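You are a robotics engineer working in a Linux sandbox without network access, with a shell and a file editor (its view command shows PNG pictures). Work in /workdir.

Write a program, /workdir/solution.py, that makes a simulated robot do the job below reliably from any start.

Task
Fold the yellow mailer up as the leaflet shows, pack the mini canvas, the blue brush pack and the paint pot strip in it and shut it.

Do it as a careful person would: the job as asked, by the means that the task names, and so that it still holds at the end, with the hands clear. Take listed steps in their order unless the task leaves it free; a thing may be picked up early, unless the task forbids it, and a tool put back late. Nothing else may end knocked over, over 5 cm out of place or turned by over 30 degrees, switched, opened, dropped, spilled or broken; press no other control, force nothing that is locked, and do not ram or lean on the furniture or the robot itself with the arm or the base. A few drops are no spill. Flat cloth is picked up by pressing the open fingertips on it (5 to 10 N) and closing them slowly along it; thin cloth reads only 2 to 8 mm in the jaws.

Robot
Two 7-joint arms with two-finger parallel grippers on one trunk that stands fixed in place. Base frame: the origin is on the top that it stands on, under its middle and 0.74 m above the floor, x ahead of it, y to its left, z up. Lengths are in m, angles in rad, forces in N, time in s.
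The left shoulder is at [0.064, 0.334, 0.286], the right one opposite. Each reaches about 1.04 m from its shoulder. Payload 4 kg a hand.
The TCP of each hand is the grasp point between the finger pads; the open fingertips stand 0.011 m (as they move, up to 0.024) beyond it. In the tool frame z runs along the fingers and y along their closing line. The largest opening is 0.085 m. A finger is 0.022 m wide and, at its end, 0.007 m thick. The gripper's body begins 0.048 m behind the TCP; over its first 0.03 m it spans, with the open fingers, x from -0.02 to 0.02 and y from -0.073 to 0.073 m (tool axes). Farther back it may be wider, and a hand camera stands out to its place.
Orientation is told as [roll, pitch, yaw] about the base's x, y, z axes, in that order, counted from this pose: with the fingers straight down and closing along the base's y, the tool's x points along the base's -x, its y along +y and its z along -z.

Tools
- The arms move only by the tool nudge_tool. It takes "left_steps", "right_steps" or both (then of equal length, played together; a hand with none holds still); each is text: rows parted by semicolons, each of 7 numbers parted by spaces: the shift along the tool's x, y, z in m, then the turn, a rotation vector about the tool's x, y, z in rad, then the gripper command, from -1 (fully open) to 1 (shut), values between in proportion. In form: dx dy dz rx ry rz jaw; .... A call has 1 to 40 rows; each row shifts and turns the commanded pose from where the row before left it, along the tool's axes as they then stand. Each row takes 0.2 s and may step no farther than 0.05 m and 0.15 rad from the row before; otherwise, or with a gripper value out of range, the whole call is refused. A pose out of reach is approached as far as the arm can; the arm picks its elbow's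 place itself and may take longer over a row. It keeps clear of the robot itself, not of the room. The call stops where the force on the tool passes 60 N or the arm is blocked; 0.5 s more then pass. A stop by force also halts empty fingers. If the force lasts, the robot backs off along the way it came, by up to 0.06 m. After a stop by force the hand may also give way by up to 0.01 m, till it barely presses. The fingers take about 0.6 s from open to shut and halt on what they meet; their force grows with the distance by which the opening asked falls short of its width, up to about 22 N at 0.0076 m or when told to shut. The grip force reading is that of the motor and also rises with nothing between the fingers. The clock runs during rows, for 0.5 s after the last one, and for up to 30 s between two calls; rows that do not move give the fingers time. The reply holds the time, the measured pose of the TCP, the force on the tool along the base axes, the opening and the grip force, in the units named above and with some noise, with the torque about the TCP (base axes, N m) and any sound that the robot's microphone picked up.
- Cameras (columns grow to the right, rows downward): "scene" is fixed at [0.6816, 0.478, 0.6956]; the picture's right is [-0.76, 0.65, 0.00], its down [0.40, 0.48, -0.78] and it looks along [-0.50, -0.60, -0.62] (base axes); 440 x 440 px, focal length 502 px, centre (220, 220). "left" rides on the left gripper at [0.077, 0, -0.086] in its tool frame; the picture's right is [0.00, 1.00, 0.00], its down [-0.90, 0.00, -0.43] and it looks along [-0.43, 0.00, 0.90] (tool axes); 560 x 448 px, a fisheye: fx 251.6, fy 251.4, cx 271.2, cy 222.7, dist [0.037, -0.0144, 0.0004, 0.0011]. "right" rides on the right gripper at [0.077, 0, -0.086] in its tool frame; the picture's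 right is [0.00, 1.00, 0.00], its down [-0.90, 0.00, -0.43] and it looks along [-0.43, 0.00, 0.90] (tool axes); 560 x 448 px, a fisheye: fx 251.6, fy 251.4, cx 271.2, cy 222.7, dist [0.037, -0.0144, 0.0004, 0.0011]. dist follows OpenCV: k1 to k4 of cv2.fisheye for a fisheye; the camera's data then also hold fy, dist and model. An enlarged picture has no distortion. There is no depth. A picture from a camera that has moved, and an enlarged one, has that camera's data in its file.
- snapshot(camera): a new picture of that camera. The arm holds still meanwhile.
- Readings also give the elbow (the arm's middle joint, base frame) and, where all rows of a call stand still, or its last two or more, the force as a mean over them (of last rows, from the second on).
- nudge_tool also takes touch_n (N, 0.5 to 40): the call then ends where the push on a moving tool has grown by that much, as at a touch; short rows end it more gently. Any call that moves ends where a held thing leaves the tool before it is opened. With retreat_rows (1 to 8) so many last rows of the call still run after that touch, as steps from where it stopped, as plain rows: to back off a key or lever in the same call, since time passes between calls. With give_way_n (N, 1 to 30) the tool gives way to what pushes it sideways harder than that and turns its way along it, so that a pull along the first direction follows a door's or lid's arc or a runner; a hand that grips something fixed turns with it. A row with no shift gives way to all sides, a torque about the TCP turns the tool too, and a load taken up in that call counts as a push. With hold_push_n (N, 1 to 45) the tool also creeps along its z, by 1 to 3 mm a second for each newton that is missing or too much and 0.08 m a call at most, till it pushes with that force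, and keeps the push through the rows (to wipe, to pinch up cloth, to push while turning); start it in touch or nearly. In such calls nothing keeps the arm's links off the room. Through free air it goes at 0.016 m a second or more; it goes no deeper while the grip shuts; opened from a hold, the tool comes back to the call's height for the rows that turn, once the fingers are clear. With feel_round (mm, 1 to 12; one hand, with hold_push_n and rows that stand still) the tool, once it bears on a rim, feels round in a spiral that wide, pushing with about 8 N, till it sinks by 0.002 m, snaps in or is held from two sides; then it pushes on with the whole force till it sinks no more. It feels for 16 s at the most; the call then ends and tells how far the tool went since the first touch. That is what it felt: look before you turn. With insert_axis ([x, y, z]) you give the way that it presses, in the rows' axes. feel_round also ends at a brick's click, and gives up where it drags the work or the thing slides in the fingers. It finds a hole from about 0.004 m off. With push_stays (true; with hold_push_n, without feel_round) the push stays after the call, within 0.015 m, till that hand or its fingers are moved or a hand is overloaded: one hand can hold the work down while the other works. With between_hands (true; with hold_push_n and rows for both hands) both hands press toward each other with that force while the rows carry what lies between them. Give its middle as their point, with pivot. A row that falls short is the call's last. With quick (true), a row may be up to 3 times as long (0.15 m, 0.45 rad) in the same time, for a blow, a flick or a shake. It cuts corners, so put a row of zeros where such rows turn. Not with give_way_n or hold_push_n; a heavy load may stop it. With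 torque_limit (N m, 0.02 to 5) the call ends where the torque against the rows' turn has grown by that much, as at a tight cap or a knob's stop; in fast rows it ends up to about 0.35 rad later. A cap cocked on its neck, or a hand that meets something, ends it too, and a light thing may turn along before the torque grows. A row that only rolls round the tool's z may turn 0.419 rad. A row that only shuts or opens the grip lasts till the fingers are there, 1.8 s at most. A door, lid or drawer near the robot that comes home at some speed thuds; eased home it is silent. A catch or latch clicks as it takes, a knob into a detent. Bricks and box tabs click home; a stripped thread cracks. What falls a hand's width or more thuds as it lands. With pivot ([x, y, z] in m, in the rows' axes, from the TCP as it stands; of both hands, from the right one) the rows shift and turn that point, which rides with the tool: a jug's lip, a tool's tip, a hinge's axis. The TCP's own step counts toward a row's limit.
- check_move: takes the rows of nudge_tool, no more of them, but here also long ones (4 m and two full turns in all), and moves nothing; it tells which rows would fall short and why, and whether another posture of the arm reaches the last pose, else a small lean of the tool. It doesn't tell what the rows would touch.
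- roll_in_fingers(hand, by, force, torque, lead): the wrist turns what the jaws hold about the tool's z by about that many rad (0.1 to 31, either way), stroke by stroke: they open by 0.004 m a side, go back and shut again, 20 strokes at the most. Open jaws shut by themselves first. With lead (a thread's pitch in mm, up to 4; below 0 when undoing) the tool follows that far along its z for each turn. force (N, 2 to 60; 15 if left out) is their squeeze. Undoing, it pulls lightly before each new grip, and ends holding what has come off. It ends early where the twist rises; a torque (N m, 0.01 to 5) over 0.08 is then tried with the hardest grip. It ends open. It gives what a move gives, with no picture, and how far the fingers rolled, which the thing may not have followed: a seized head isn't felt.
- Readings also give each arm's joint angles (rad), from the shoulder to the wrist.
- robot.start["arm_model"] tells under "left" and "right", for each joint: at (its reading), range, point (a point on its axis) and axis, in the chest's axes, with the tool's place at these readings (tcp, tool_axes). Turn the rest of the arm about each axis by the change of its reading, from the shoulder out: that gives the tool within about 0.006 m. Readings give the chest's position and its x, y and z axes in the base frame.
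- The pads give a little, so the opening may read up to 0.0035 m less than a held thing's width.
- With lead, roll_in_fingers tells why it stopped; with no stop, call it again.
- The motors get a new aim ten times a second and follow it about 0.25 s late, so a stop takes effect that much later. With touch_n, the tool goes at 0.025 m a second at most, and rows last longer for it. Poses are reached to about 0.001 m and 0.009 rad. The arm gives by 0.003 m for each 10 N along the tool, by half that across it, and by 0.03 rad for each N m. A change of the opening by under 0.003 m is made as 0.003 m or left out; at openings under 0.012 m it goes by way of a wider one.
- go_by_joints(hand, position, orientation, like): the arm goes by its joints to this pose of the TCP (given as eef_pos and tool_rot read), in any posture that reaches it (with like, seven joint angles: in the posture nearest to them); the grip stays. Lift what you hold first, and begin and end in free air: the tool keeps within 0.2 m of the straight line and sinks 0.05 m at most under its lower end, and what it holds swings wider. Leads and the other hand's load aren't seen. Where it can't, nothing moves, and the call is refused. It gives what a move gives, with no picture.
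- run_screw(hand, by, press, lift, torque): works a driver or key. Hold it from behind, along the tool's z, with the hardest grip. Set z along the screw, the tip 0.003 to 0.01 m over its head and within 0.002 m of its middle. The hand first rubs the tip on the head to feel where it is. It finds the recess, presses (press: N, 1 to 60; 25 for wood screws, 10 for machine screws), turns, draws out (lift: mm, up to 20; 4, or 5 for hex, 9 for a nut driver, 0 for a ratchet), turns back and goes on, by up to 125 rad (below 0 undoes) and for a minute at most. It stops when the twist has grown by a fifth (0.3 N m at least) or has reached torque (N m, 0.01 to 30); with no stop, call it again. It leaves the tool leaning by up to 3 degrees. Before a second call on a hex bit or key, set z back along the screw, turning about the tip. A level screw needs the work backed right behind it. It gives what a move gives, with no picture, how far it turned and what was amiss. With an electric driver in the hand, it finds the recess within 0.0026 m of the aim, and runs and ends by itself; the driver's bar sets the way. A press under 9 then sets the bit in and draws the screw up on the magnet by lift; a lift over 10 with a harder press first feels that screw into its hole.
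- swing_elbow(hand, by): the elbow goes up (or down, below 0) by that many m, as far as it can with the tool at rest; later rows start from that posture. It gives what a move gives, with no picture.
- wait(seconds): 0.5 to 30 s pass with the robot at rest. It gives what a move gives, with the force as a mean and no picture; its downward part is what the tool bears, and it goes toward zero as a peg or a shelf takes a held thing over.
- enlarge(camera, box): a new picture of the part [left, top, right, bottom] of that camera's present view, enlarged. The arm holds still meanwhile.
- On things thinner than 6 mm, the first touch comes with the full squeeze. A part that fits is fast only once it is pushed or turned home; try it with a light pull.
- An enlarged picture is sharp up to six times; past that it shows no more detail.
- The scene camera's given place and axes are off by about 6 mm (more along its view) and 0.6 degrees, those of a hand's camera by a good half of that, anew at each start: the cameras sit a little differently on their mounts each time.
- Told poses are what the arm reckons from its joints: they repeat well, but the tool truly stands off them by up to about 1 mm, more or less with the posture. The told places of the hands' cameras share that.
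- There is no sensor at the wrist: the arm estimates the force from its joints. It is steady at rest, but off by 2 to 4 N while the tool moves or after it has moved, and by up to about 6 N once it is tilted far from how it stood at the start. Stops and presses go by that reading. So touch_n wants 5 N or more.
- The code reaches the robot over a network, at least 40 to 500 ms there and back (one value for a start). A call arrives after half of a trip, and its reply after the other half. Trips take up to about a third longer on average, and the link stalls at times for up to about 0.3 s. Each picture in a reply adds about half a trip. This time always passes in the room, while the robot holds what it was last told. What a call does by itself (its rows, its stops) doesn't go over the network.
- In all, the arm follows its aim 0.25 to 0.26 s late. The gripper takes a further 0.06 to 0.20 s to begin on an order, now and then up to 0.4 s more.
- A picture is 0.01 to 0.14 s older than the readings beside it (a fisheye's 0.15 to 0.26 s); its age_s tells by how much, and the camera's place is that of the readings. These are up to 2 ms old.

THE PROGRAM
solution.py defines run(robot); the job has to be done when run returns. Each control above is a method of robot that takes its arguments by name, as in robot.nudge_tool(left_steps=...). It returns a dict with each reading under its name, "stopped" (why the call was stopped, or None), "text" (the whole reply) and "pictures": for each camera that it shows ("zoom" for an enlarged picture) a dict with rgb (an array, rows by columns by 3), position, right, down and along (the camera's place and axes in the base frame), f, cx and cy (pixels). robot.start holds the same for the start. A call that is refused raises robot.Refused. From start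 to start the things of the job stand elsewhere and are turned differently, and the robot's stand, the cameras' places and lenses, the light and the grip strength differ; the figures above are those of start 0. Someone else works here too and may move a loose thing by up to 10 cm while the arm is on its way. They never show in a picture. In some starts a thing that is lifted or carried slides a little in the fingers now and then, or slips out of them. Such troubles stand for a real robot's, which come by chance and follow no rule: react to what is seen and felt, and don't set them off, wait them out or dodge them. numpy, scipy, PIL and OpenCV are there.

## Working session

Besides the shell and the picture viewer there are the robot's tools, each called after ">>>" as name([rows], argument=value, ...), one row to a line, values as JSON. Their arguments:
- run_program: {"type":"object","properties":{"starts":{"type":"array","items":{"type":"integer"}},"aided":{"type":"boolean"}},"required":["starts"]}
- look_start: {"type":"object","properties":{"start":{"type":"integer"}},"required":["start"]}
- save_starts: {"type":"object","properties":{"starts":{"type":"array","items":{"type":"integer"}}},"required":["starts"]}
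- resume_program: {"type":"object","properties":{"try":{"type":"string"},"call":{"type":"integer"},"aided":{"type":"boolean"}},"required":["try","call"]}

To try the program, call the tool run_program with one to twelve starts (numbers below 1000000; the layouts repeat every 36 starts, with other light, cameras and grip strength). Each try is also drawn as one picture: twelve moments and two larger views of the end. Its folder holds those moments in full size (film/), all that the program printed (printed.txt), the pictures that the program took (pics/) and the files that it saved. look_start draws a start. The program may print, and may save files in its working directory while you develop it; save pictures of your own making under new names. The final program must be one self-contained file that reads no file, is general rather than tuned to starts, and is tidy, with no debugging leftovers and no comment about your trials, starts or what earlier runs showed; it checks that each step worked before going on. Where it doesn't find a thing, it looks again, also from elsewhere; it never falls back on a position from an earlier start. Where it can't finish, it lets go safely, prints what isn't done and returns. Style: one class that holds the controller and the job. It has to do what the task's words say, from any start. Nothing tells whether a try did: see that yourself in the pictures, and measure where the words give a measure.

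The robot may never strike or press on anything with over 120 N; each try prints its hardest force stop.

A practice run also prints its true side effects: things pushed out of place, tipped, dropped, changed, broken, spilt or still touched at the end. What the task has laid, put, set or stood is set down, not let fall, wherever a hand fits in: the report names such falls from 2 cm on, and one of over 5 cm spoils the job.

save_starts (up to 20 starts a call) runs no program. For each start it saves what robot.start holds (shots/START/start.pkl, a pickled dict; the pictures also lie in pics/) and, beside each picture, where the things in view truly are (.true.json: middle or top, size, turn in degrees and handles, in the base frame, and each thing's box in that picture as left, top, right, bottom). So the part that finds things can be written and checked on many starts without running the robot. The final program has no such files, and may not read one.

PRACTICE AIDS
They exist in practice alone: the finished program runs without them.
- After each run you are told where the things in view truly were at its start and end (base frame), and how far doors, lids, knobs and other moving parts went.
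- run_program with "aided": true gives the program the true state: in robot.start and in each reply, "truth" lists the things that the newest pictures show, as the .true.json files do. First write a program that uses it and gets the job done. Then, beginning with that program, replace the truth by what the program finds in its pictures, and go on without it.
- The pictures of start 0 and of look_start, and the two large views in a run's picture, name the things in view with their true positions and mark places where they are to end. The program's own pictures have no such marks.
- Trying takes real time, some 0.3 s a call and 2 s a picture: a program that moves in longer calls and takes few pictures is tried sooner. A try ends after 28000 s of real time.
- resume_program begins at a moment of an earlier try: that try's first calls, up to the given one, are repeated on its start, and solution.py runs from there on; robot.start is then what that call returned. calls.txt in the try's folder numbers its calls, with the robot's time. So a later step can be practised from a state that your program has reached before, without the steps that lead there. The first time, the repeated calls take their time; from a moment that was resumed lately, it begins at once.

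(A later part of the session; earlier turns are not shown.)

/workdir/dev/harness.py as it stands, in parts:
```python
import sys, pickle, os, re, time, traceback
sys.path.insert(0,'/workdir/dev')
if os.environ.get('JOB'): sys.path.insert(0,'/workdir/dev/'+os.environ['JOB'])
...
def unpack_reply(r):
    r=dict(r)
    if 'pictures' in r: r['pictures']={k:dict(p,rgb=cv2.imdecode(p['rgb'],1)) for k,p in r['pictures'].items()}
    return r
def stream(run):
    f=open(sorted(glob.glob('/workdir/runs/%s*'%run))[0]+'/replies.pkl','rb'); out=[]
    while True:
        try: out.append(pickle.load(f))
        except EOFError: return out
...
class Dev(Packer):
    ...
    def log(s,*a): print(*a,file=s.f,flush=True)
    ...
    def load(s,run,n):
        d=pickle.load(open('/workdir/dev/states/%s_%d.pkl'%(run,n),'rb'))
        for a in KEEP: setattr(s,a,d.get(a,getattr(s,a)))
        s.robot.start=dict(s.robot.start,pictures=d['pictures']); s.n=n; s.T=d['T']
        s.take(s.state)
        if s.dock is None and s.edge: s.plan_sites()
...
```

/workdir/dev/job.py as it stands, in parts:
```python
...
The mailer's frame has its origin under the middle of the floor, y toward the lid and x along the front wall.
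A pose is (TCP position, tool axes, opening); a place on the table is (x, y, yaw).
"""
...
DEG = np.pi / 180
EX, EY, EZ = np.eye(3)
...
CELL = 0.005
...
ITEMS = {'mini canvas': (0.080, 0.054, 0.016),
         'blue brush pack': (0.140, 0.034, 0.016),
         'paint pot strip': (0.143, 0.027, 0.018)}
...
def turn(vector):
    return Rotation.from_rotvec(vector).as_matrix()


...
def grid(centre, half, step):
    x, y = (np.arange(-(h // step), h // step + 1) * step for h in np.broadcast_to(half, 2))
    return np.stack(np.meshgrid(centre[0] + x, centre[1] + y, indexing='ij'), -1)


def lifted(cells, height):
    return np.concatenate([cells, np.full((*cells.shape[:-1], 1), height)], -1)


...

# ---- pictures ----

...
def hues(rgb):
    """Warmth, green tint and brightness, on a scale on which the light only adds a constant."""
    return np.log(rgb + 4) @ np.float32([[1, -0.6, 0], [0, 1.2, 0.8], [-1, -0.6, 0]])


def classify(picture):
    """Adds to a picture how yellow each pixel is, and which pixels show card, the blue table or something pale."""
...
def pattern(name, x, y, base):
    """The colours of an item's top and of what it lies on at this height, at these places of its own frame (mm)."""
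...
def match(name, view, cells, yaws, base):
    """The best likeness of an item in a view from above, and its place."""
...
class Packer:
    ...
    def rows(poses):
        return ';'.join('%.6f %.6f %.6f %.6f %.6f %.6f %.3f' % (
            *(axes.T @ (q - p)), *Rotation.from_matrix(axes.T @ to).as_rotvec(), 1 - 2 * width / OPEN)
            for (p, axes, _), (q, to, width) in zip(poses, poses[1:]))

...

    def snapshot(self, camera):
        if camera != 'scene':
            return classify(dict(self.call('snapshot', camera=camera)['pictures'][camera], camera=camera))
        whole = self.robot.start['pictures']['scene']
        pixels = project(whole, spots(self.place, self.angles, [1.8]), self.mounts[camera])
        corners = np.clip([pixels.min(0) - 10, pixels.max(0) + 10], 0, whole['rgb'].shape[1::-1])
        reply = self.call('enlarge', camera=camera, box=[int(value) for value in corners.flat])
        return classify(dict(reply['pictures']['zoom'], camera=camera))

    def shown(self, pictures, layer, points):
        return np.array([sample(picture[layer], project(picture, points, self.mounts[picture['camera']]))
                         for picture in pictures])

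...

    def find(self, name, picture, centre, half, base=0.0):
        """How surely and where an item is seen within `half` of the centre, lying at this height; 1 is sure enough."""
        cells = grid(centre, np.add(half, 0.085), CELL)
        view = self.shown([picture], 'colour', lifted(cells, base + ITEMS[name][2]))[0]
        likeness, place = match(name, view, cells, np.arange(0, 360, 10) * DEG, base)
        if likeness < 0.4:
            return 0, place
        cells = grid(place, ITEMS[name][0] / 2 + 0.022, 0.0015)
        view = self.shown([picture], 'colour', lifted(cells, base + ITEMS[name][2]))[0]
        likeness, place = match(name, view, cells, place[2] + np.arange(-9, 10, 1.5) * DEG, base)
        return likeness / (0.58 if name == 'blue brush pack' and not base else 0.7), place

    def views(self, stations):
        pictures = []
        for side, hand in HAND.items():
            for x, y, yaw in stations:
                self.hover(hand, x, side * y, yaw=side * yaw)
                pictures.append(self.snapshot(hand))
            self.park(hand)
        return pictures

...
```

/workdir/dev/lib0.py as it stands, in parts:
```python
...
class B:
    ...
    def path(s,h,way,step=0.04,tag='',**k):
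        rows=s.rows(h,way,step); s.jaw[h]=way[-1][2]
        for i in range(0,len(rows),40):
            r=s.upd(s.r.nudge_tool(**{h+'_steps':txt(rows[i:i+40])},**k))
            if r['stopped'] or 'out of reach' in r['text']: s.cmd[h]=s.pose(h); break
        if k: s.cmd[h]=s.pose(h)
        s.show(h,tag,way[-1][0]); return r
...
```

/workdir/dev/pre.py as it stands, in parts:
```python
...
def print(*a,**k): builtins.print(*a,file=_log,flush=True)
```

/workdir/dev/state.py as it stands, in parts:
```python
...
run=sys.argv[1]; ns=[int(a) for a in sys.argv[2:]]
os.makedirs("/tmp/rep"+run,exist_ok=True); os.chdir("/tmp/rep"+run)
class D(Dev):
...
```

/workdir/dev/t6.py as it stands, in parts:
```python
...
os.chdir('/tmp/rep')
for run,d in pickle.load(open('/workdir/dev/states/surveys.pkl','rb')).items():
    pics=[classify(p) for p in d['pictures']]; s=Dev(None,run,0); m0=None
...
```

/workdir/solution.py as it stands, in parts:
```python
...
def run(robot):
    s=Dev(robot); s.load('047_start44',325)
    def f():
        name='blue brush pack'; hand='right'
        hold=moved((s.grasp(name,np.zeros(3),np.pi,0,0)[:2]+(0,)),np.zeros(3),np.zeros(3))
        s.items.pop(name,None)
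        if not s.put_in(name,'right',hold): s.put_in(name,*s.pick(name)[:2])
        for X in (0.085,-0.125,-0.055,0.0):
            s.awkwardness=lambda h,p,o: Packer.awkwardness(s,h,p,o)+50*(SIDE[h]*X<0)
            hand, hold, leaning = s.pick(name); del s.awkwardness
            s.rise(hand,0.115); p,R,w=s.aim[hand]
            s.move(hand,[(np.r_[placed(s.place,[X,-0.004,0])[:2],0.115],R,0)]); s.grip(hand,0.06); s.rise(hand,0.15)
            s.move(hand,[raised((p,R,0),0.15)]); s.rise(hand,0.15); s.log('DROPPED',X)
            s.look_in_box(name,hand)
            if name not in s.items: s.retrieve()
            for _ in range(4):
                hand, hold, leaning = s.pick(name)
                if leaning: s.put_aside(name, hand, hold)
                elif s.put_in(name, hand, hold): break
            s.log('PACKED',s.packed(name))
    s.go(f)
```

View /tmp/m.png

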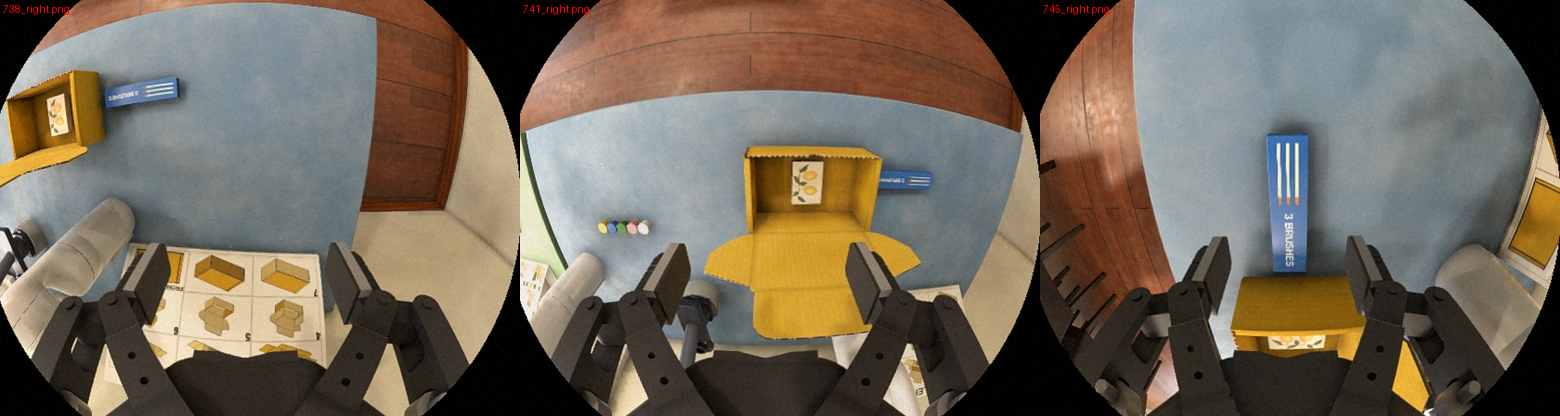

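```bash
cd /workdir; cp dev/job.py /tmp/job_before.py; python - <<'P'
s=open('dev/job.py').read()
a=s.index("    def find(self"); b=s.index("    def views(")
s=s[:a]+'''    def find(self, name, picture, centre, half, base=0.0):
        """How surely and where an item is seen within `half` of the centre, lying at this height; 1 is sure enough."""
        def seek(cells, yaws):
            points = lifted(cells, base + ITEMS[name][2])
            view = self.shown([picture], 'colour', points)[0]
            if faint:
                card, table = (self.shown([picture], layer, points)[0] > 0 for layer in ('card', 'table'))
                view[card] = np.median(view[table], 0) if table.any() else 0
            return match(name, view, cells, yaws, base)

        faint = name == 'blue brush pack' and not base  # blue on blue, which card in the view would outshine
        likeness, place = seek(grid(centre, np.add(half, 0.085), CELL), np.arange(0, 360, 10) * DEG)
        if likeness < 0.4:
            return 0, place
        likeness, place = seek(grid(place, ITEMS[name][0] / 2 + 0.022, 0.0015), place[2] + np.arange(-9, 10, 1.5) * DEG)
        return likeness / (0.58 if faint else 0.7), place

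'''+s[b:]
open('dev/job.py','w').write(s)
P
cat > dev/t7.py <<'P'
import sys,os; sys.path.insert(0,'/workdir/dev')
from harness import *
os.chdir('/tmp/rep'); name='blue brush pack'
S=stream('056_start44'); s=Dev(None,'047_start44',0); s.load('047_start44',325)
P=[x for x in S if x[0]=='snapshot' and 'right' in x[1]['pictures']][-3:]
for x in P:
    p=classify(dict(unpack_reply(x[1])['pictures']['right'],camera='right'))
    l,pl=Packer.find(s,name,p,(0.25,p['position'][1]),0.35,0); print(round(l,2),np.round(pl*[1000,1000,1/DEG]))
for run,d in pickle.load(open('/workdir/dev/states/surveys.pkl','rb')).items():
    s=Dev(None,run,0); t=None
    for x in s.robot.rec[:40]:
        for q in x[1].get('truth',[]):
            if q['name']==name and t is None: t=q
    o=run
    for p in d['pictures'][:8]:
        p=classify(p); l,pl=Packer.find(s,name,p,(0.25,p['position'][1]),0.35,0); e=np.linalg.norm(pl[:2]-t['centre'][:2])
        o+=' %.2f%s'%(l,'*' if e<0.02 else ' ')
    print(o)
P
python dev/t7.py; mkdir -p dev/vb; cp /tmp/job_before.py dev/vb/job.py; JOB=vb python dev/t7.py
```

```text
1.02 [ 306. -434.   90.]
1.15 [ 306. -434.   90.]
1.0 [ 305. -435.  270.]
047_start37 0.00  0.61  0.82  0.00  1.35* 1.00  0.63  0.00 
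047_start40 1.23* 0.00  0.00  0.00  0.00  0.00  0.00  0.00 
047_start43 0.72  0.00  0.00  0.00  1.18* 0.69  0.00  0.00 
047_start44 0.00  0.00  0.00  0.00  1.36* 0.97  0.00  0.00 
047_start48 0.00  0.60  0.82  0.00  1.26* 0.00  0.64  0.00 
047_start53 1.12* 0.99* 0.00  0.00  0.00  0.00  0.00  1.21*
047_start60 0.00  0.70  0.76  0.00  1.37* 1.32* 0.00  0.00 
047_start69 0.73  1.31* 1.41* 1.43* 0.00  0.00  1.33* 1.52*
1.0 [ 306. -435.   90.]
1.07 [ 306. -454.   90.]
0.96 [ 305. -435.  270.]
047_start37 0.00  0.61  0.82  0.00  1.35* 1.00  0.63  0.00 
047_start40 1.23* 0.00  0.00  0.00  0.00  0.00  0.00  0.00 
047_start43 0.72  0.00  0.00  0.00  1.18* 0.69  0.64  0.00 
047_start44 0.00  0.00  0.00  0.68  1.36* 0.97  0.00  0.00 
047_start48 0.00  0.60  0.82  0.00  1.26* 0.00  0.64  0.00 
047_start53 1.12* 0.99* 0.00  0.00  0.00  0.00  0.00  1.21*
047_start60 0.00  0.70  0.76  0.00  1.37* 1.32* 0.00  0.00 
047_start69 0.73  1.31* 1.41* 1.43* 0.00  0.00  1.33* 1.52*
```

```bash
cd /workdir; cat > dev/t8.py <<'P'
import sys,os; sys.path.insert(0,'/workdir/dev')
from harness import *
from PIL import Image
os.chdir('/tmp/rep'); name='blue brush pack'
S=stream('056_start44'); s=Dev(None,'047_start44',0); s.load('047_start44',325)
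P=[x for x in S if x[0]=='snapshot' and 'right' in x[1]['pictures']][-3:]; rows=[]
for x in P:
    p=classify(dict(unpack_reply(x[1])['pictures']['right'],camera='right'))
    cells=grid((0.306,-0.434),0.092,0.0015); pts=lifted(cells,0.016); v=s.shown([p],'colour',pts)[0]; w=v.copy()
    card, table = (s.shown([p], layer, pts)[0] > 0 for layer in ('card', 'table')); w[card]=np.median(w[table],0)
    own=grid((0,0),0.092,0.0015); rgb,mask=pattern(name,*(own@turn(EZ*np.pi/2)[:2,:2]*1000).transpose(2,0,1),0)
    H=hues(cv2.GaussianBlur(w,(0,0),1.67)); T=hues(cv2.GaussianBlur(rgb,(0,0),1.67))
    f=lambda H: np.hstack([np.clip(128+150*(H[...,k]-H[...,k][mask].mean()),0,255)[...,None].repeat(3,2) for k in range(3)])
    rows.append(np.hstack([v,w,f(H)]))
rows.append(np.hstack([rgb,rgb*mask[...,None],f(T)]))
Image.fromarray(np.uint8(np.vstack(rows))).resize((1230,984)).save('/tmp/m.png')
P
python dev/t8.py
```

```text
(no output)
```

View /tmp/m.png

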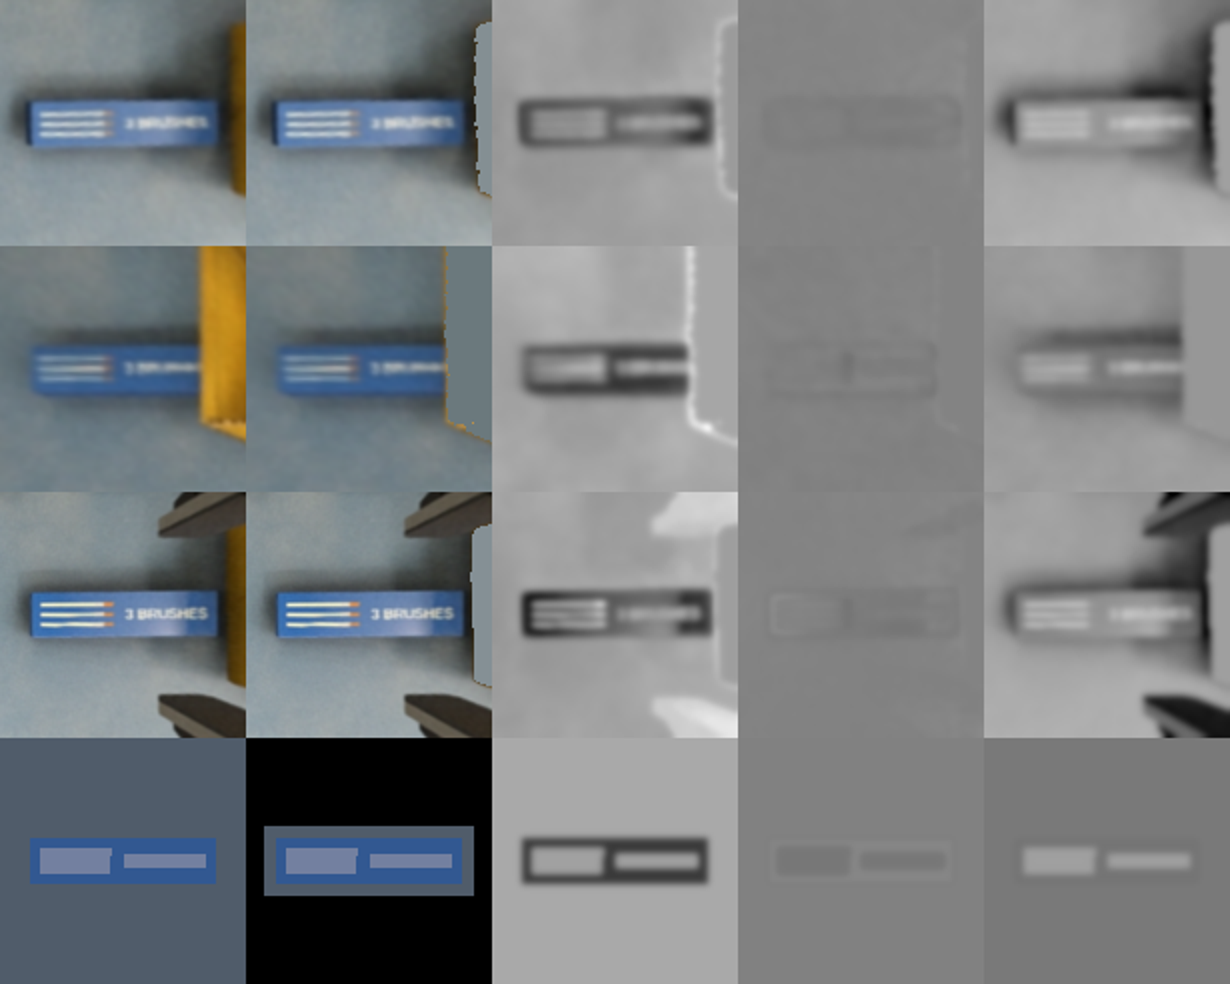

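```bash
cd /workdir; cat > dev/t9.py <<'P'
import sys,os; sys.path.insert(0,'/workdir/dev')
from harness import *
os.chdir('/tmp/rep'); name='blue brush pack'; rng=np.random.default_rng(1); out=[]
for run in ['047_start%d'%r for r in (37,40,43,44,48,53,60,69)]+['045_start49','045_start66','056_start44','054_start44','041_start12','041_start14','041_start7']:
    S=stream(run); t=None; L=[]
    for x in S:
        if not isinstance(x[1],dict): continue
        q=[q for q in x[1].get('truth',[]) if q['name']==name]
        if q: t=q[0]
        if x[0]=='snapshot' and t:
            c,p=list(x[1]['pictures'].items())[0]
            if c=='scene' or p['position'][2]<0.19 or p['along'][2]>-0.8: continue
            d=np.linalg.norm(np.array(p['position'][:2])-t['centre'][:2])
            L.append((c,p,dict(t),bool(q),d))
    near=[l for l in L if l[3] and abs(l[2]['centre'][2]-0.008)<0.002 and l[4]<0.33]
    far=[l for l in L if l[4]>0.4]
    for G,n in ((near,7),(far,5)):
        out+=[(run,G is near)+G[i] for i in rng.permutation(len(G))[:n]]
pickle.dump(out,open('/workdir/dev/states/brushset.pkl','wb')); print(len(out),sum(o[1] for o in out))
P
python dev/t9.py
cat > dev/t10.py <<'P'
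import sys,os; sys.path.insert(0,'/workdir/dev')
from harness import *
cv2.setNumThreads(1)
os.chdir('/tmp/rep'); name='blue brush pack'; s=Dev(None,'047_start44',0); D=pickle.load(open('/workdir/dev/states/brushset.pkl','rb'))
P=[classify(dict(p,rgb=cv2.imdecode(p['rgb'],1),camera=c)) for _,_,c,p,*_ in D]
for w in map(float,sys.argv[1:]):
    job.hues=lambda rgb: np.log(rgb + 4) @ np.float32([[1, -0.6, 0], [0, 1.2, w], [-1, -0.6, 0]])
    pos,neg,miss=[],[],[]
    for (run,near,c,_,t,seen,d),p in zip(D,P):
        l,pl=Packer.find(s,name,p,(0.25,p['position'][1]),0.35,0); e=np.linalg.norm(pl[:2]-t['centre'][:2]); l*=0.58
        if e<0.015: pos.append(l)
        elif e>0.09: neg.append((round(float(l),2),run[4:],int(pl[0]*1000),int(pl[1]*1000)))
        if near and e>=0.015: miss.append((round(float(l),2),round(float(d),2),int(e*1000)))
    print(w,'pos',len(pos),np.round(np.percentile(pos,[0,5,10,25,50]),2),'\n neg',sorted(neg)[::-1][:7],'\n miss',miss,flush=True)
P
python dev/t10.py 0.8 0.25 > /tmp/a.txt & python dev/t10.py 0.45 0.1 > /tmp/b.txt; wait; cat /tmp/a.txt /tmp/b.txt
```

```text
172 97
0.8 pos 82 [0.54 0.58 0.64 0.68 0.73] 
 neg [(0.52, 'start60', 388, -190), (0.44, 'start7', 536, -678), (0.44, 'start60', 458, -25), (0.44, 'start12', 521, -162), (0.43, 'start66', 535, -181), (0.43, 'start37', 336, -30), (0.42, 'start69', 41, 528)] 
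 miss [(0.42, 0.27, 363), (0.17, 0.19, 351), (0.0, 0.21, 500), (0.15, 0.12, 363), (0.52, 0.28, 331), (0.44, 0.31, 433), (0.0, 0.23, 488), (0.0, 0.17, 447), (0.47, 0.1, 66), (0.49, 0.1, 64), (0.0, 0.13, 256), (0.42, 0.28, 640), (0.0, 0.21, 496), (0.0, 0.3, 553), (0.39, 0.27, 386), (0.44, 0.33, 353)]
0.25 pos 82 [0.55 0.64 0.67 0.72 0.75] 
 neg [(0.58, 'start66', 535, -181), (0.58, 'start12', 521, -162), (0.56, 'start60', 388, -190), (0.56, 'start44', 557, -266), (0.55, 'start60', 535, -147), (0.54, 'start7', -110, -381), (0.54, 'start60', 536, -207)] 
 miss [(0.54, 0.27, 386), (0.52, 0.33, 352), (0.37, 0.19, 353), (0.44, 0.21, 411), (0.6, 0.12, 61), (0.56, 0.28, 331), (0.54, 0.31, 432), (0.0, 0.23, 451), (0.43, 0.17, 348), (0.58, 0.1, 63), (0.47, 0.13, 267), (0.47, 0.28, 63), (0.45, 0.21, 413), (0.42, 0.3, 552), (0.54, 0.27, 386), (0.52, 0.33, 350)]
0.45 pos 82 [0.53 0.64 0.64 0.71 0.74] 
 neg [(0.55, 'start60', 388, -190), (0.54, 'start66', 535, -181), (0.54, 'start12', 521, -162), (0.52, 'start44', 557, -266), (0.51, 'start60', 535, -147), (0.51, 'start43', -89, -381), (0.5, 'start7', 521, -411)] 
 miss [(0.51, 0.27, 371), (0.3, 0.19, 353), (0.11, 0.21, 489), (0.27, 0.12, 364), (0.55, 0.28, 331), (0.5, 0.31, 433), (0.0, 0.23, 451), (0.0, 0.17, 418), (0.54, 0.1, 64), (0.55, 0.1, 64), (0.42, 0.13, 265), (0.46, 0.28, 638), (0.0, 0.21, 500), (0.41, 0.3, 552), (0.49, 0.27, 386), (0.48, 0.33, 350)]
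0.1 pos 81 [0.62 0.63 0.68 0.73 0.76] 
 neg [(0.6, 'start66', 535, -181), (0.6, 'start12', 521, -162), (0.57, 'start60', 535, -147), (0.57, 'start44', 557, -266), (0.56, 'start7', -110, -383), (0.56, 'start60', 536, -207), (0.56, 'start60', 456, -25)] 
 miss [(0.56, 0.27, 386), (0.54, 0.33, 352), (0.54, 0.33, 352), (0.41, 0.19, 355), (0.47, 0.21, 431), (0.63, 0.12, 60), (0.56, 0.28, 331), (0.56, 0.31, 432), (0.5, 0.23, 68), (0.45, 0.17, 348), (0.6, 0.1, 63), (0.49, 0.13, 268), (0.53, 0.28, 63), (0.47, 0.21, 413), (0.39, 0.3, 371), (0.56, 0.27, 385), (0.54, 0.33, 350)]
```

```bash
cd /workdir; ls; ls dev; cat dev/wrapper.py; wc -l dev/job.py
```

```text
dev
pics
runs
shots
solution.py
start0
__pycache__
brush.py
brush2.py
brush3.py
cls.py
f.sh
harness.py
job.py
job_044.py
job_045.py
job_047.py
job_v1.py
job_v2.py
kin.py
l.sh
layouts.py
lib0.py
lib1.py
log.sh
map.py
mon.sh
mont.py
post.py
pre.py
s.sh
see.py
state.py
state_s.py
states
t1.py
t10.py
t2.py
t3.py
t4.py
t5.py
t6.py
t7.py
t8.py
t9.py
tr.py
v47
vb
vis.py
wrapper.py
z.sh
import sys; sys.path.insert(0,'/workdir/dev')
from harness import *
def run(robot):
    Dev(robot).go()
1242 dev/job.py
```

```bash
cd /workdir; sed -n 1,420p dev/job.py
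```

```text
"""Folds the yellow mailer, packs the three art things in it and shuts it.

The mailer's frame has its origin under the middle of the floor, y toward the lid and x along the front wall.
A pose is (TCP position, tool axes, opening); a place on the table is (x, y, yaw).
"""
import contextlib
import itertools
import re

import cv2
import numpy as np
from scipy.optimize import least_squares
from scipy.spatial import cKDTree
from scipy.spatial.transform import Rotation

DEG = np.pi / 180
EX, EY, EZ = np.eye(3)
OPEN = 0.085
WRIST = 0.31
REACH = 0.72
FINGER = 0.011
HALF = 0.0015
LOW = 0.07
HIGH = 0.32
GIVE = 0.0005
CELL = 0.005
HAND = {1: 'left', -1: 'right'}
SIDE = {'left': 1, 'right': -1}
SHOULDER = {'left': np.array([0.064, 0.334, 0.286]), 'right': np.array([0.064, -0.334, 0.286])}
RECTANGLE = np.array([[1, 1], [-1, 1], [-1, -1], [1, -1]])
PILLARS = np.array([[0, 0], [0.062, 0.334], [0.062, -0.334]])
LID_CREASE = np.array([0, 0.0653, 0.0764])
ITEMS = {'mini canvas': (0.080, 0.054, 0.016),
         'blue brush pack': (0.140, 0.034, 0.016),
         'paint pot strip': (0.143, 0.027, 0.018)}
# The table, the card and the brush pack as grounds for an item: colour, and how many mm of it show round the item.
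GROUNDS = [((80, 92, 106), 9), ((140, 105, 35), 9), ((40, 55, 85), 1)]
# The way of the fingertip that rolls a side wall: x and z in mm, the hand's lean in degrees, the opening in mm.
ROLL = [(190, 90, 45, 83), (158, 120, 45, 83), (124, 132, 45, 83), (88, 134, 45, 83), (64, 127, 45, 83), (50, 115, 45, 83),
        (38, 93, 32, 82), (36.5, 66, 15, 73), (44, 46.5, 0, 62), (53.4, 34, 0, 52.6), (61.5, 27, 0, 44.5), (68, 25, 0, 38),
        (75, 24, 0, 31), (82, 24, 0, 24), (89, 25, 0, 17), (95, 26, 0, 10), (105, 27, 0, 0)]
# Balls that fill the hand: x and y from the fingertips' middle, height over them, radius.
HULL = np.array([(0, 0.05, 0.055, 0.024), (0, -0.05, 0.055, 0.024), (0, 0.05, 0.09, 0.026), (0, -0.05, 0.09, 0.026),
                 (0.077, 0, 0.105, 0.032), (0.07, 0, 0.16, 0.04), (-0.035, 0, 0.12, 0.032), (0, 0, 0.15, 0.048),
                 (0, 0, 0.22, 0.048), (0, 0, 0.29, 0.052)])


# ---- geometry ----

def turn(vector):
    return Rotation.from_rotvec(vector).as_matrix()


def wrap(angle):
    return (angle + np.pi) % (2 * np.pi) - np.pi


def first(row):
    return row[0]


def unit(vector):
    return np.asarray(vector, float) / np.linalg.norm(vector)


def tilted(a, b, degrees):
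    """The direction a, swung by so many degrees toward b."""
    return np.asarray(a) * np.cos(degrees * DEG) + np.asarray(b) * np.sin(degrees * DEG)


def tool_axes(along, camera):
    z = unit(along)
    x = unit(camera - z * (z @ camera))
    return np.column_stack([x, np.cross(z, x), z])


def tip_reach(width):
    """How far the fingertips stand beyond the TCP at this opening."""
    return np.sqrt(0.0575 ** 2 - (width / 2 - 0.0057) ** 2) - 0.033


def placed(place, points):
    """Points of a thing's own frame in the base frame."""
    return np.asarray(points) @ turn(EZ * place[2]).T + [place[0], place[1], 0]


def moved(pose, old, new):
    """The pose carried along with a thing that goes from one place to another."""
    return placed([*new[:2], new[2] - old[2]], pose[0] - [*old[:2], 0]), turn(EZ * (new[2] - old[2])) @ pose[1], pose[2]


def raised(pose, height):
    return (np.array([*pose[0][:2], max(height, pose[0][2])]), *pose[1:])


def grid(centre, half, step):
    x, y = (np.arange(-(h // step), h // step + 1) * step for h in np.broadcast_to(half, 2))
    return np.stack(np.meshgrid(centre[0] + x, centre[1] + y, indexing='ij'), -1)


def lifted(cells, height):
    return np.concatenate([cells, np.full((*cells.shape[:-1], 1), height)], -1)


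def blank():
    """The mailer's panels, each with its parent, a point of its crease, the crease's axis and points of its rim."""
    def whole(half):
        return half + [(-x, y) for x, y in half[::-1]]

    ear = [(99.8, 67), (159.4, 67), (159.4, 120.5), (133, 134.5), (99.8, 137)]
    inner = [(185.1, -61.5), (258, -58), (260, -34), (258, -15), (258, 15), (260, 34), (258, 58), (185.1, 61.5)]
    wing = [(92, 143), (112, 147), (130, 159), (144.5, 175), (158, 195), (158, 234), (92, 257)]
    panels = {
        'floor': (None, (0, 0), (0, 0), whole([(103.4, -64), (103.4, 64)])),
        'front': ('floor', (0, -64), (0, -1), whole([(0, -127.5), (8, -130.5), (11, -138.5), (99.8, -138.5), (99.8, -64)])),
        'back': ('floor', (0, 64), (0, 1), whole([(99.8, 64), (99.8, 138.9)])),
        'lid': ('back', (0, 138.9), (0, 1), whole([(92, 138.9), (92, 263.6)])),
        'tuck': ('lid', (0, 263.6), (0, 1), whole([(87.4, 263.6), (87.4, 312), (81.5, 326.5), (67, 332)]))}
    for side in HAND:
        for name, parent, crease, rim in (
                ('front ear', 'front', 99.8, [(x, -y) for x, y in ear]),
                ('back ear', 'back', 99.8, ear),
                ('outer', 'floor', 103.4, [(103.4, -65.5), (178.3, -65.5), (178.3, 65.5), (103.4, 65.5)]),
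                ('top', ('outer', side), 178.3, [(178.3, -65.5), (185.1, -65.5), (185.1, 65.5), (178.3, 65.5)]),
                ('inner', ('top', side), 185.1, inner),
                ('wing', 'lid', 92, wing)):
            panels[name, side] = (parent, (side * crease, 0), (side, 0), [(side * x, y) for x, y in rim])
    for name, (parent, crease, out, corners) in panels.items():
        corners = lifted(np.array(corners) / 1000, 0)
        rim = np.vstack([np.linspace(a, b, int(np.linalg.norm(b - a) / 0.007) + 2)
                         for a, b in zip(corners, np.roll(corners, -1, 0)) if np.any(a != b)])
        panels[name] = (parent, np.array([*crease, 0]) / 1000, np.cross([*out, 0], EZ), rim)
    return panels


PANELS = blank()


def rims(place, angles, eye=EZ):
    """The rim of each panel, on the face that is turned to the eye."""
    frames, result = {None: (turn(EZ * place[2]), np.array([*place[:2], HALF]))}, []
    folds = turn([panel[2] * angles[name] * DEG for name, panel in PANELS.items()])
    for fold, (name, (parent, crease, _, rim)) in zip(folds, PANELS.items()):
        axes, origin = frames[parent]
        axes, origin = frames[name] = axes @ fold, origin + axes @ (crease - fold @ crease)
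        result.append(origin + (rim + EZ * np.copysign(HALF, (eye - origin) @ axes[:, 2])) @ axes.T)
    return result


def spots(place, angles, shares):
    """Points spread over the panels, at these shares of the way from their middles to their rims."""
    return np.vstack([rim.mean(0) + share * (rim[::5] - rim.mean(0)) for rim in rims(place, angles) for share in shares])


# ---- pictures ----

def project(picture, points, mount):
    """Where these points show in the picture; mount is the camera's shift and turn from its told pose."""
    axes = np.column_stack([picture['right'], picture['down'], picture['along']])
    seen = ((points - picture['position']) @ axes - mount[:3]) @ turn(mount[3:])
    off = np.hypot(seen[..., 0], seen[..., 1]) + 1e-9
    angle = np.arctan2(off, seen[..., 2])
    if 'dist' in picture:
        radius = angle * np.polyval([*picture['dist'][::-1], 1], np.minimum(angle, 1.4) ** 2)
    else:
        radius = np.tan(np.minimum(angle, 1.4))
    focal = [picture['f'], picture.get('fy', picture['f'])]
    return seen[..., :2] * (radius / off)[..., None] * focal + [picture['cx'] - 0.5, picture['cy'] - 0.5]


def sample(image, pixels):
    return cv2.remap(image, pixels.astype(np.float32), None, cv2.INTER_LINEAR)


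def hues(rgb):
    """Warmth, green tint and brightness, on a scale on which the light only adds a constant."""
    return np.log(rgb + 4) @ np.float32([[1, -0.6, 0], [0, 1.2, 0.8], [-1, -0.6, 0]])


def classify(picture):
    """Adds to a picture how yellow each pixel is, and which pixels show card, the blue table or something pale."""
    rgb = cv2.GaussianBlur(np.asarray(picture['rgb'], np.float32), (0, 0), 0.8)
    warmth, tint, _ = hues(rgb).transpose(2, 0, 1)
    card = (warmth > 0.6) & (tint > 0.27)
    plain = (abs(tint) < 0.12) & (rgb[..., 2] > 56)
    table = plain & (abs(warmth + 0.2) < 0.35)
    table &= warmth < np.percentile(np.r_[warmth[table], 0], 25) + 0.22
    pale = plain & ~table & (abs(warmth - 0.2) < 0.45) & (rgb[..., 1] > np.median(np.r_[rgb[table][:, 1], 100]))
    return dict(picture, colour=rgb, tone=rgb @ np.float32([0.5, 0.5, -1]),
                card=np.float32(card), table=np.float32(table), pale=np.float32(pale))


def outlines(picture, place, angles, mount):
    parts = rims(place, angles, picture['position'])
    return np.split(project(picture, np.vstack(parts), mount), np.cumsum([len(part) for part in parts[:-1]]))


def filled(shape, polygons):
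    mask = np.zeros(shape, np.uint8)
    for polygon in polygons:
        cv2.fillPoly(mask, [np.int32(np.round(polygon * 8))], 1, shift=3)
    return mask


def card_edges(picture, polygons, reach):
    """Seeks card against table across the expected silhouette: at which rim points, their normals, and the edge."""
    points = np.vstack(polygons)
    before, after = (np.vstack([np.roll(polygon, k, 0) for polygon in polygons]) - points for k in (1, -1))
    normals = (before - after)[:, ::-1] * [1, -1]
    normals /= np.linalg.norm(normals, axis=1, keepdims=True) + 1e-9
    across = points[:, None] + normals[:, None] * np.array([-6, -2.5, 2.5, 6])[:, None]
    covered = sample(filled(picture['tone'].shape, polygons), across).astype(int)
    outer = (abs(covered @ [1, 1, -1, -1]) == 2) & (np.sum(before * after, 1) < -1)
    normals *= (covered[:, 1] - covered[:, 2])[:, None]
    steps = np.arange(-reach - 3, reach + 4)
    lines = points[:, None] + normals[:, None] * steps[:, None]
    card, table = sample(picture['card'], lines), sample(cv2.dilate(picture['table'], np.ones((5, 5))), lines)
    drop = -np.gradient(sample(picture['tone'], lines), axis=1)
    fits = (card[:, :-6] > 0.9) & (card[:, 6:] < 0.1) & (table[:, 6:] > 0.9)
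    fits &= drop[:, 3:-3] >= np.maximum(drop[:, 2:-4], drop[:, 4:-2])
    score = fits * drop[:, 3:-3] / (1 + abs(steps[3:-3]) / reach)
    found = np.flatnonzero(outer & (score.max(1) > 4))
    best = score[found].argmax(1) + 3
    a, b, c = (drop[found, best + k] for k in (-1, 0, 1))
    offset = steps[best] + (c - a) / (2 * (2 * b - a - c) + 1e-6)
    return found, normals[found], points[found] + normals[found] * offset[:, None]


def pattern(name, x, y, base):
    """The colours of an item's top and of what it lies on at this height, at these places of its own frame (mm)."""
    ground, margin = GROUNDS[np.searchsorted([0.001, 0.03], base)]
    rgb = np.zeros((*x.shape, 3), np.float32) + np.float32(ground)
    length, width, _ = np.array(ITEMS[name]) * 500
    top = (abs(x) < length) & (abs(y) < width)
    if name == 'mini canvas':
        rgb[top] = 235, 230, 215
        rgb[np.hypot(abs(x) - 14, (y + 4) / 1.3) < 9] = 235, 205, 105
        rgb[np.hypot(np.minimum(abs(x - 2), abs(abs(x + 1) - 27)), (y - 12) / 1.6) < 4.5] = 115, 120, 85
    elif name == 'blue brush pack':
        rgb[top] = 50, 88, 145
        rgb[(abs(x + 36) < 27) & (abs(y) < 10) | (abs(x - 32) < 31) & (abs(y) < 5)] = 115, 128, 160
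    else:
        for k, colour in enumerate(((230, 205, 80), (92, 122, 178), (105, 145, 82), (225, 152, 148), (228, 228, 215))):
            rgb[np.hypot(x - 29 * (k - 2), y) < width] = colour
    return rgb, (abs(x) < length + margin) & (abs(y) < width + margin)


def match(name, view, cells, yaws, base):
    """The best likeness of an item in a view from above, and its place."""
    def soft(rgb):
        return hues(cv2.GaussianBlur(rgb, (0, 0), 0.0025 / step))

    step, best = cells[1, 0, 0] - cells[0, 0, 0], (0, np.zeros(3))
    view, own = soft(view), grid((0, 0), ITEMS[name][0] / 2 + 0.012, step)
    for yaw in yaws:
        rgb, mask = pattern(name, *(own @ turn(EZ * yaw)[:2, :2] * 1000).transpose(2, 0, 1), base)
        score = cv2.matchTemplate(view, soft(rgb), cv2.TM_CCOEFF_NORMED, mask=np.float32(mask))
        score[~(abs(score) <= 1)] = 0
        row, column = np.unravel_index(score.argmax(), score.shape)
        if score[row, column] > best[0]:
            best = score[row, column], np.r_[cells[row + len(own) // 2, column + len(own) // 2], yaw]
    return best


class Packer:
    def __init__(self, robot):
        self.robot = robot
        self.state = robot.start
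        self.aim = {hand: self.pose(hand) for hand in SIDE}
        self.clicks = 0
        self.mounts = {camera: np.zeros(6) for camera in ('left', 'right', 'scene')}
        self.place = np.array([0.25, 0.0, 0.0])
        self.angles = dict.fromkeys(PANELS, 0.0)
        self.slack = {}
        self.items = {}
        self.cells = grid((0.27, 0), (0.45, 0.95), CELL)
        self.free = self.tall = self.zone = np.zeros(self.cells.shape[:2], bool)
        self.edge = self.sites = self.dock = None
        self.stack = 0.0

    # ---- arms ----

    def call(self, name, **arguments):
        reply = getattr(self.robot, name)(**arguments)
        if 'left_eef_pos' in reply:
            self.state = reply
        self.clicks += sum(line.count('click') for line in reply['text'].splitlines() if line.startswith('heard'))
        return reply

    def pose(self, hand):
        axes = Rotation.from_euler('xyz', self.state[hand + '_tool_rot']).as_matrix() @ np.diag([-1., 1, -1])
        return np.array(self.state[hand + '_eef_pos']), axes, min(self.state[hand + '_gripper_width'], OPEN)

    def resync(self, hand):
        self.aim[hand] = self.pose(hand)[:2] + self.aim[hand][2:]

    @staticmethod
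    def divide(start, way, step):
        """The way in pieces that are short enough for one row each."""
        poses = [start]
        for q, to, width in way:
            p, axes, _ = poses[-1]
            spin = Rotation.from_matrix(axes.T @ to).as_rotvec()
            n = max(1, int(np.ceil(max(np.linalg.norm(q - p) / step, np.linalg.norm(spin) / 0.14))))
            poses += [(p + (q - p) * k / n, axes @ turn(spin * k / n), width) for k in range(1, n + 1)]
        return poses[1:]

    @staticmethod
    def rows(poses):
        return ';'.join('%.6f %.6f %.6f %.6f %.6f %.6f %.3f' % (
            *(axes.T @ (q - p)), *Rotation.from_matrix(axes.T @ to).as_rotvec(), 1 - 2 * width / OPEN)
            for (p, axes, _), (q, to, width) in zip(poses, poses[1:]))

    def move(self, hand, way, step=0.045, **options):
        """Takes the hand through these poses, or with touch_n up to a touch; tells whether it touched."""
        way = self.divide(self.aim[hand], way, step)
        while way:
            part, way = way[:40], way[40:]
            reply = self.call('nudge_tool', **{hand + '_steps': self.rows([self.aim[hand]] + part)}, **options)
            self.aim[hand], stop = part[-1], reply['stopped']
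            if not stop and 'out of reach' not in reply['text']:
                continue
            self.resync(hand)
            if not stop:
                if np.linalg.norm(self.aim[hand][0] - part[-1][0]) > 0.008:
                    raise RuntimeError('the %s hand fell short' % hand)
                way = self.divide(self.aim[hand], way, 0.045)
            elif 'left the tool' in stop:
                row = re.search(r'row (\d+)', stop)
                way = self.divide(self.aim[hand], part[int(row.group(1)) - 1 if row else -1:] + way, 0.045)
            elif 'touch_n' in options:
                return True
            else:
                raise RuntimeError('the %s hand was %s' % (hand, stop))
        return False

    def shift(self, hand, by, **options):
        p, axes, width = self.aim[hand]
        return self.move(hand, [(p + by, axes, width)], **options)

    def grip(self, hand, width):
        self.move(hand, [(*self.aim[hand][:2], width)])

    @staticmethod
    def polar(hand, pose):
        """The wrist's distance and bearing from the shoulder, the height, the hand's yaw from that bearing, its lean."""
        p, axes, _ = pose
        wrist = p - WRIST * axes[:, 2] - SHOULDER[hand]
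        bearing = np.arctan2(wrist[1], wrist[0])
        lean = np.cross(-EZ, axes[:, 2])
        lean *= np.arccos(np.clip(-axes[2, 2], -1, 1)) / (np.linalg.norm(lean) + 1e-12)
        x = turn(-lean) @ axes[:, 0]
        return np.array([np.hypot(*wrist[:2]), bearing, p[2], wrap(np.arctan2(x[1], x[0]) - bearing), *lean[:2]])

    def swing(self, hand, start, end, bulge=0.0):
        """A way that takes the wrist round its shoulder, not far ahead, and never turns it through its stop."""
        a, b = self.polar(hand, start), self.polar(hand, end)
        wound = -SIDE[hand] * self.state[hand + '_joint angles'][6]
        a[3] = wound + wrap(a[3] - wound)
        n = int(max(abs(bulge) / 0.015, *np.abs(b - a) / [0.04, 0.08, 0.04, 0.12, 0.12, 0.12])) + 1
        way, limit = [], max(0.5, start[0][0], end[0][0])
        for share in np.linspace(0, 1, n + 1)[1:]:
            radius, bearing, height, yaw, *lean = a + share * (b - a)
            radius = np.clip(radius + bulge * np.sin(share * np.pi), min(radius, 0.28), max(radius, 0.66))
            axes = turn([*lean, 0]) @ tool_axes(-EZ, tilted(EX, EY, (yaw + bearing) / DEG))
            p = SHOULDER[hand] + radius * tilted(EX, EY, bearing / DEG) + WRIST * axes[:, 2]
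            way.append((np.array([min(p[0], limit), p[1], height]), axes, end[2]))
        return way

    def rise(self, hand, height):
        """Takes the hand straight up to this height, or as high as the arm reaches there."""
        p, axes, _ = self.aim[hand]
        wrist = p - WRIST * axes[:, 2] - SHOULDER[hand]
        height = min(height, p[2] - wrist[2] + np.sqrt(max(0, REACH ** 2 - wrist[:2] @ wrist[:2])))
        if self.pose(hand)[0][2] < height - 0.003:
            self.move(hand, [raised(self.aim[hand], height)])
        self.resync(hand)

    def descent(self, hand, pose, over):
        """The way across at the height `over` and down to the pose, slowly at the end."""
        way = self.swing(hand, self.aim[hand], raised(pose, over))
        if pose[0][2] < over:
            way += [raised(pose, min(pose[0][2] + gap, over)) for gap in (0.03, 0.02, 0.01, 0)]
        return way

    def travel(self, hand, pose, over):
        self.rise(hand, over)
        self.move(hand, self.descent(hand, pose, over))

    def reaches(self, hand, way):
        way = [self.aim[hand]] + way[::-(len(way) // 20 + 1)][::-1]
        return 'every row is in reach' in self.call('check_move', **{hand + '_steps': self.rows(way)})['text']

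    def raise_elbow(self, hand):
        """Brings the elbow back over the line from the shoulder to the wrist where it has drifted off."""
        bearing = self.polar(hand, self.aim[hand])[1]
        if abs((self.state[hand + '_elbow'] - SHOULDER[hand]) @ tilted(EY, -EX, bearing / DEG)) > 0.06:
            self.call('swing_elbow', hand=hand, by=0.3)

    def unwind(self, hand):
        """Gives the arm its plain posture again; for an upright hand in free air."""
        self.raise_elbow(hand)
        if abs(self.state[hand + '_joint angles'][2]) > 0.4:
            _, bearing, _, yaw, *_ = self.polar(hand, self.aim[hand])
            with contextlib.suppress(self.robot.Refused):
                self.call('go_by_joints', hand=hand, position=self.state[hand + '_eef_pos'],
                          orientation=self.state[hand + '_tool_rot'],
                          like=[-SIDE[hand] * bearing, 0.2, 0, 1.55, 0, 1.4, -SIDE[hand] * yaw])
            self.resync(hand)

    def hover(self, hand, x, y, height=HIGH, yaw=0):
        """Brings the open hand upright over this point, its camera on the side given by yaw."""
        pose = np.array([x, y, height]), tool_axes(-EZ, tilted(EX, EY, yaw)), OPEN
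        if np.linalg.norm(self.aim[hand][0] - pose[0]) + np.linalg.norm(self.aim[hand][1] - pose[1]) > 0.03:
            self.travel(hand, pose, height)
            self.unwind(hand)

    def park(self, hand):
        self.hover(hand, 0.35, SIDE[hand] * 0.52)
```

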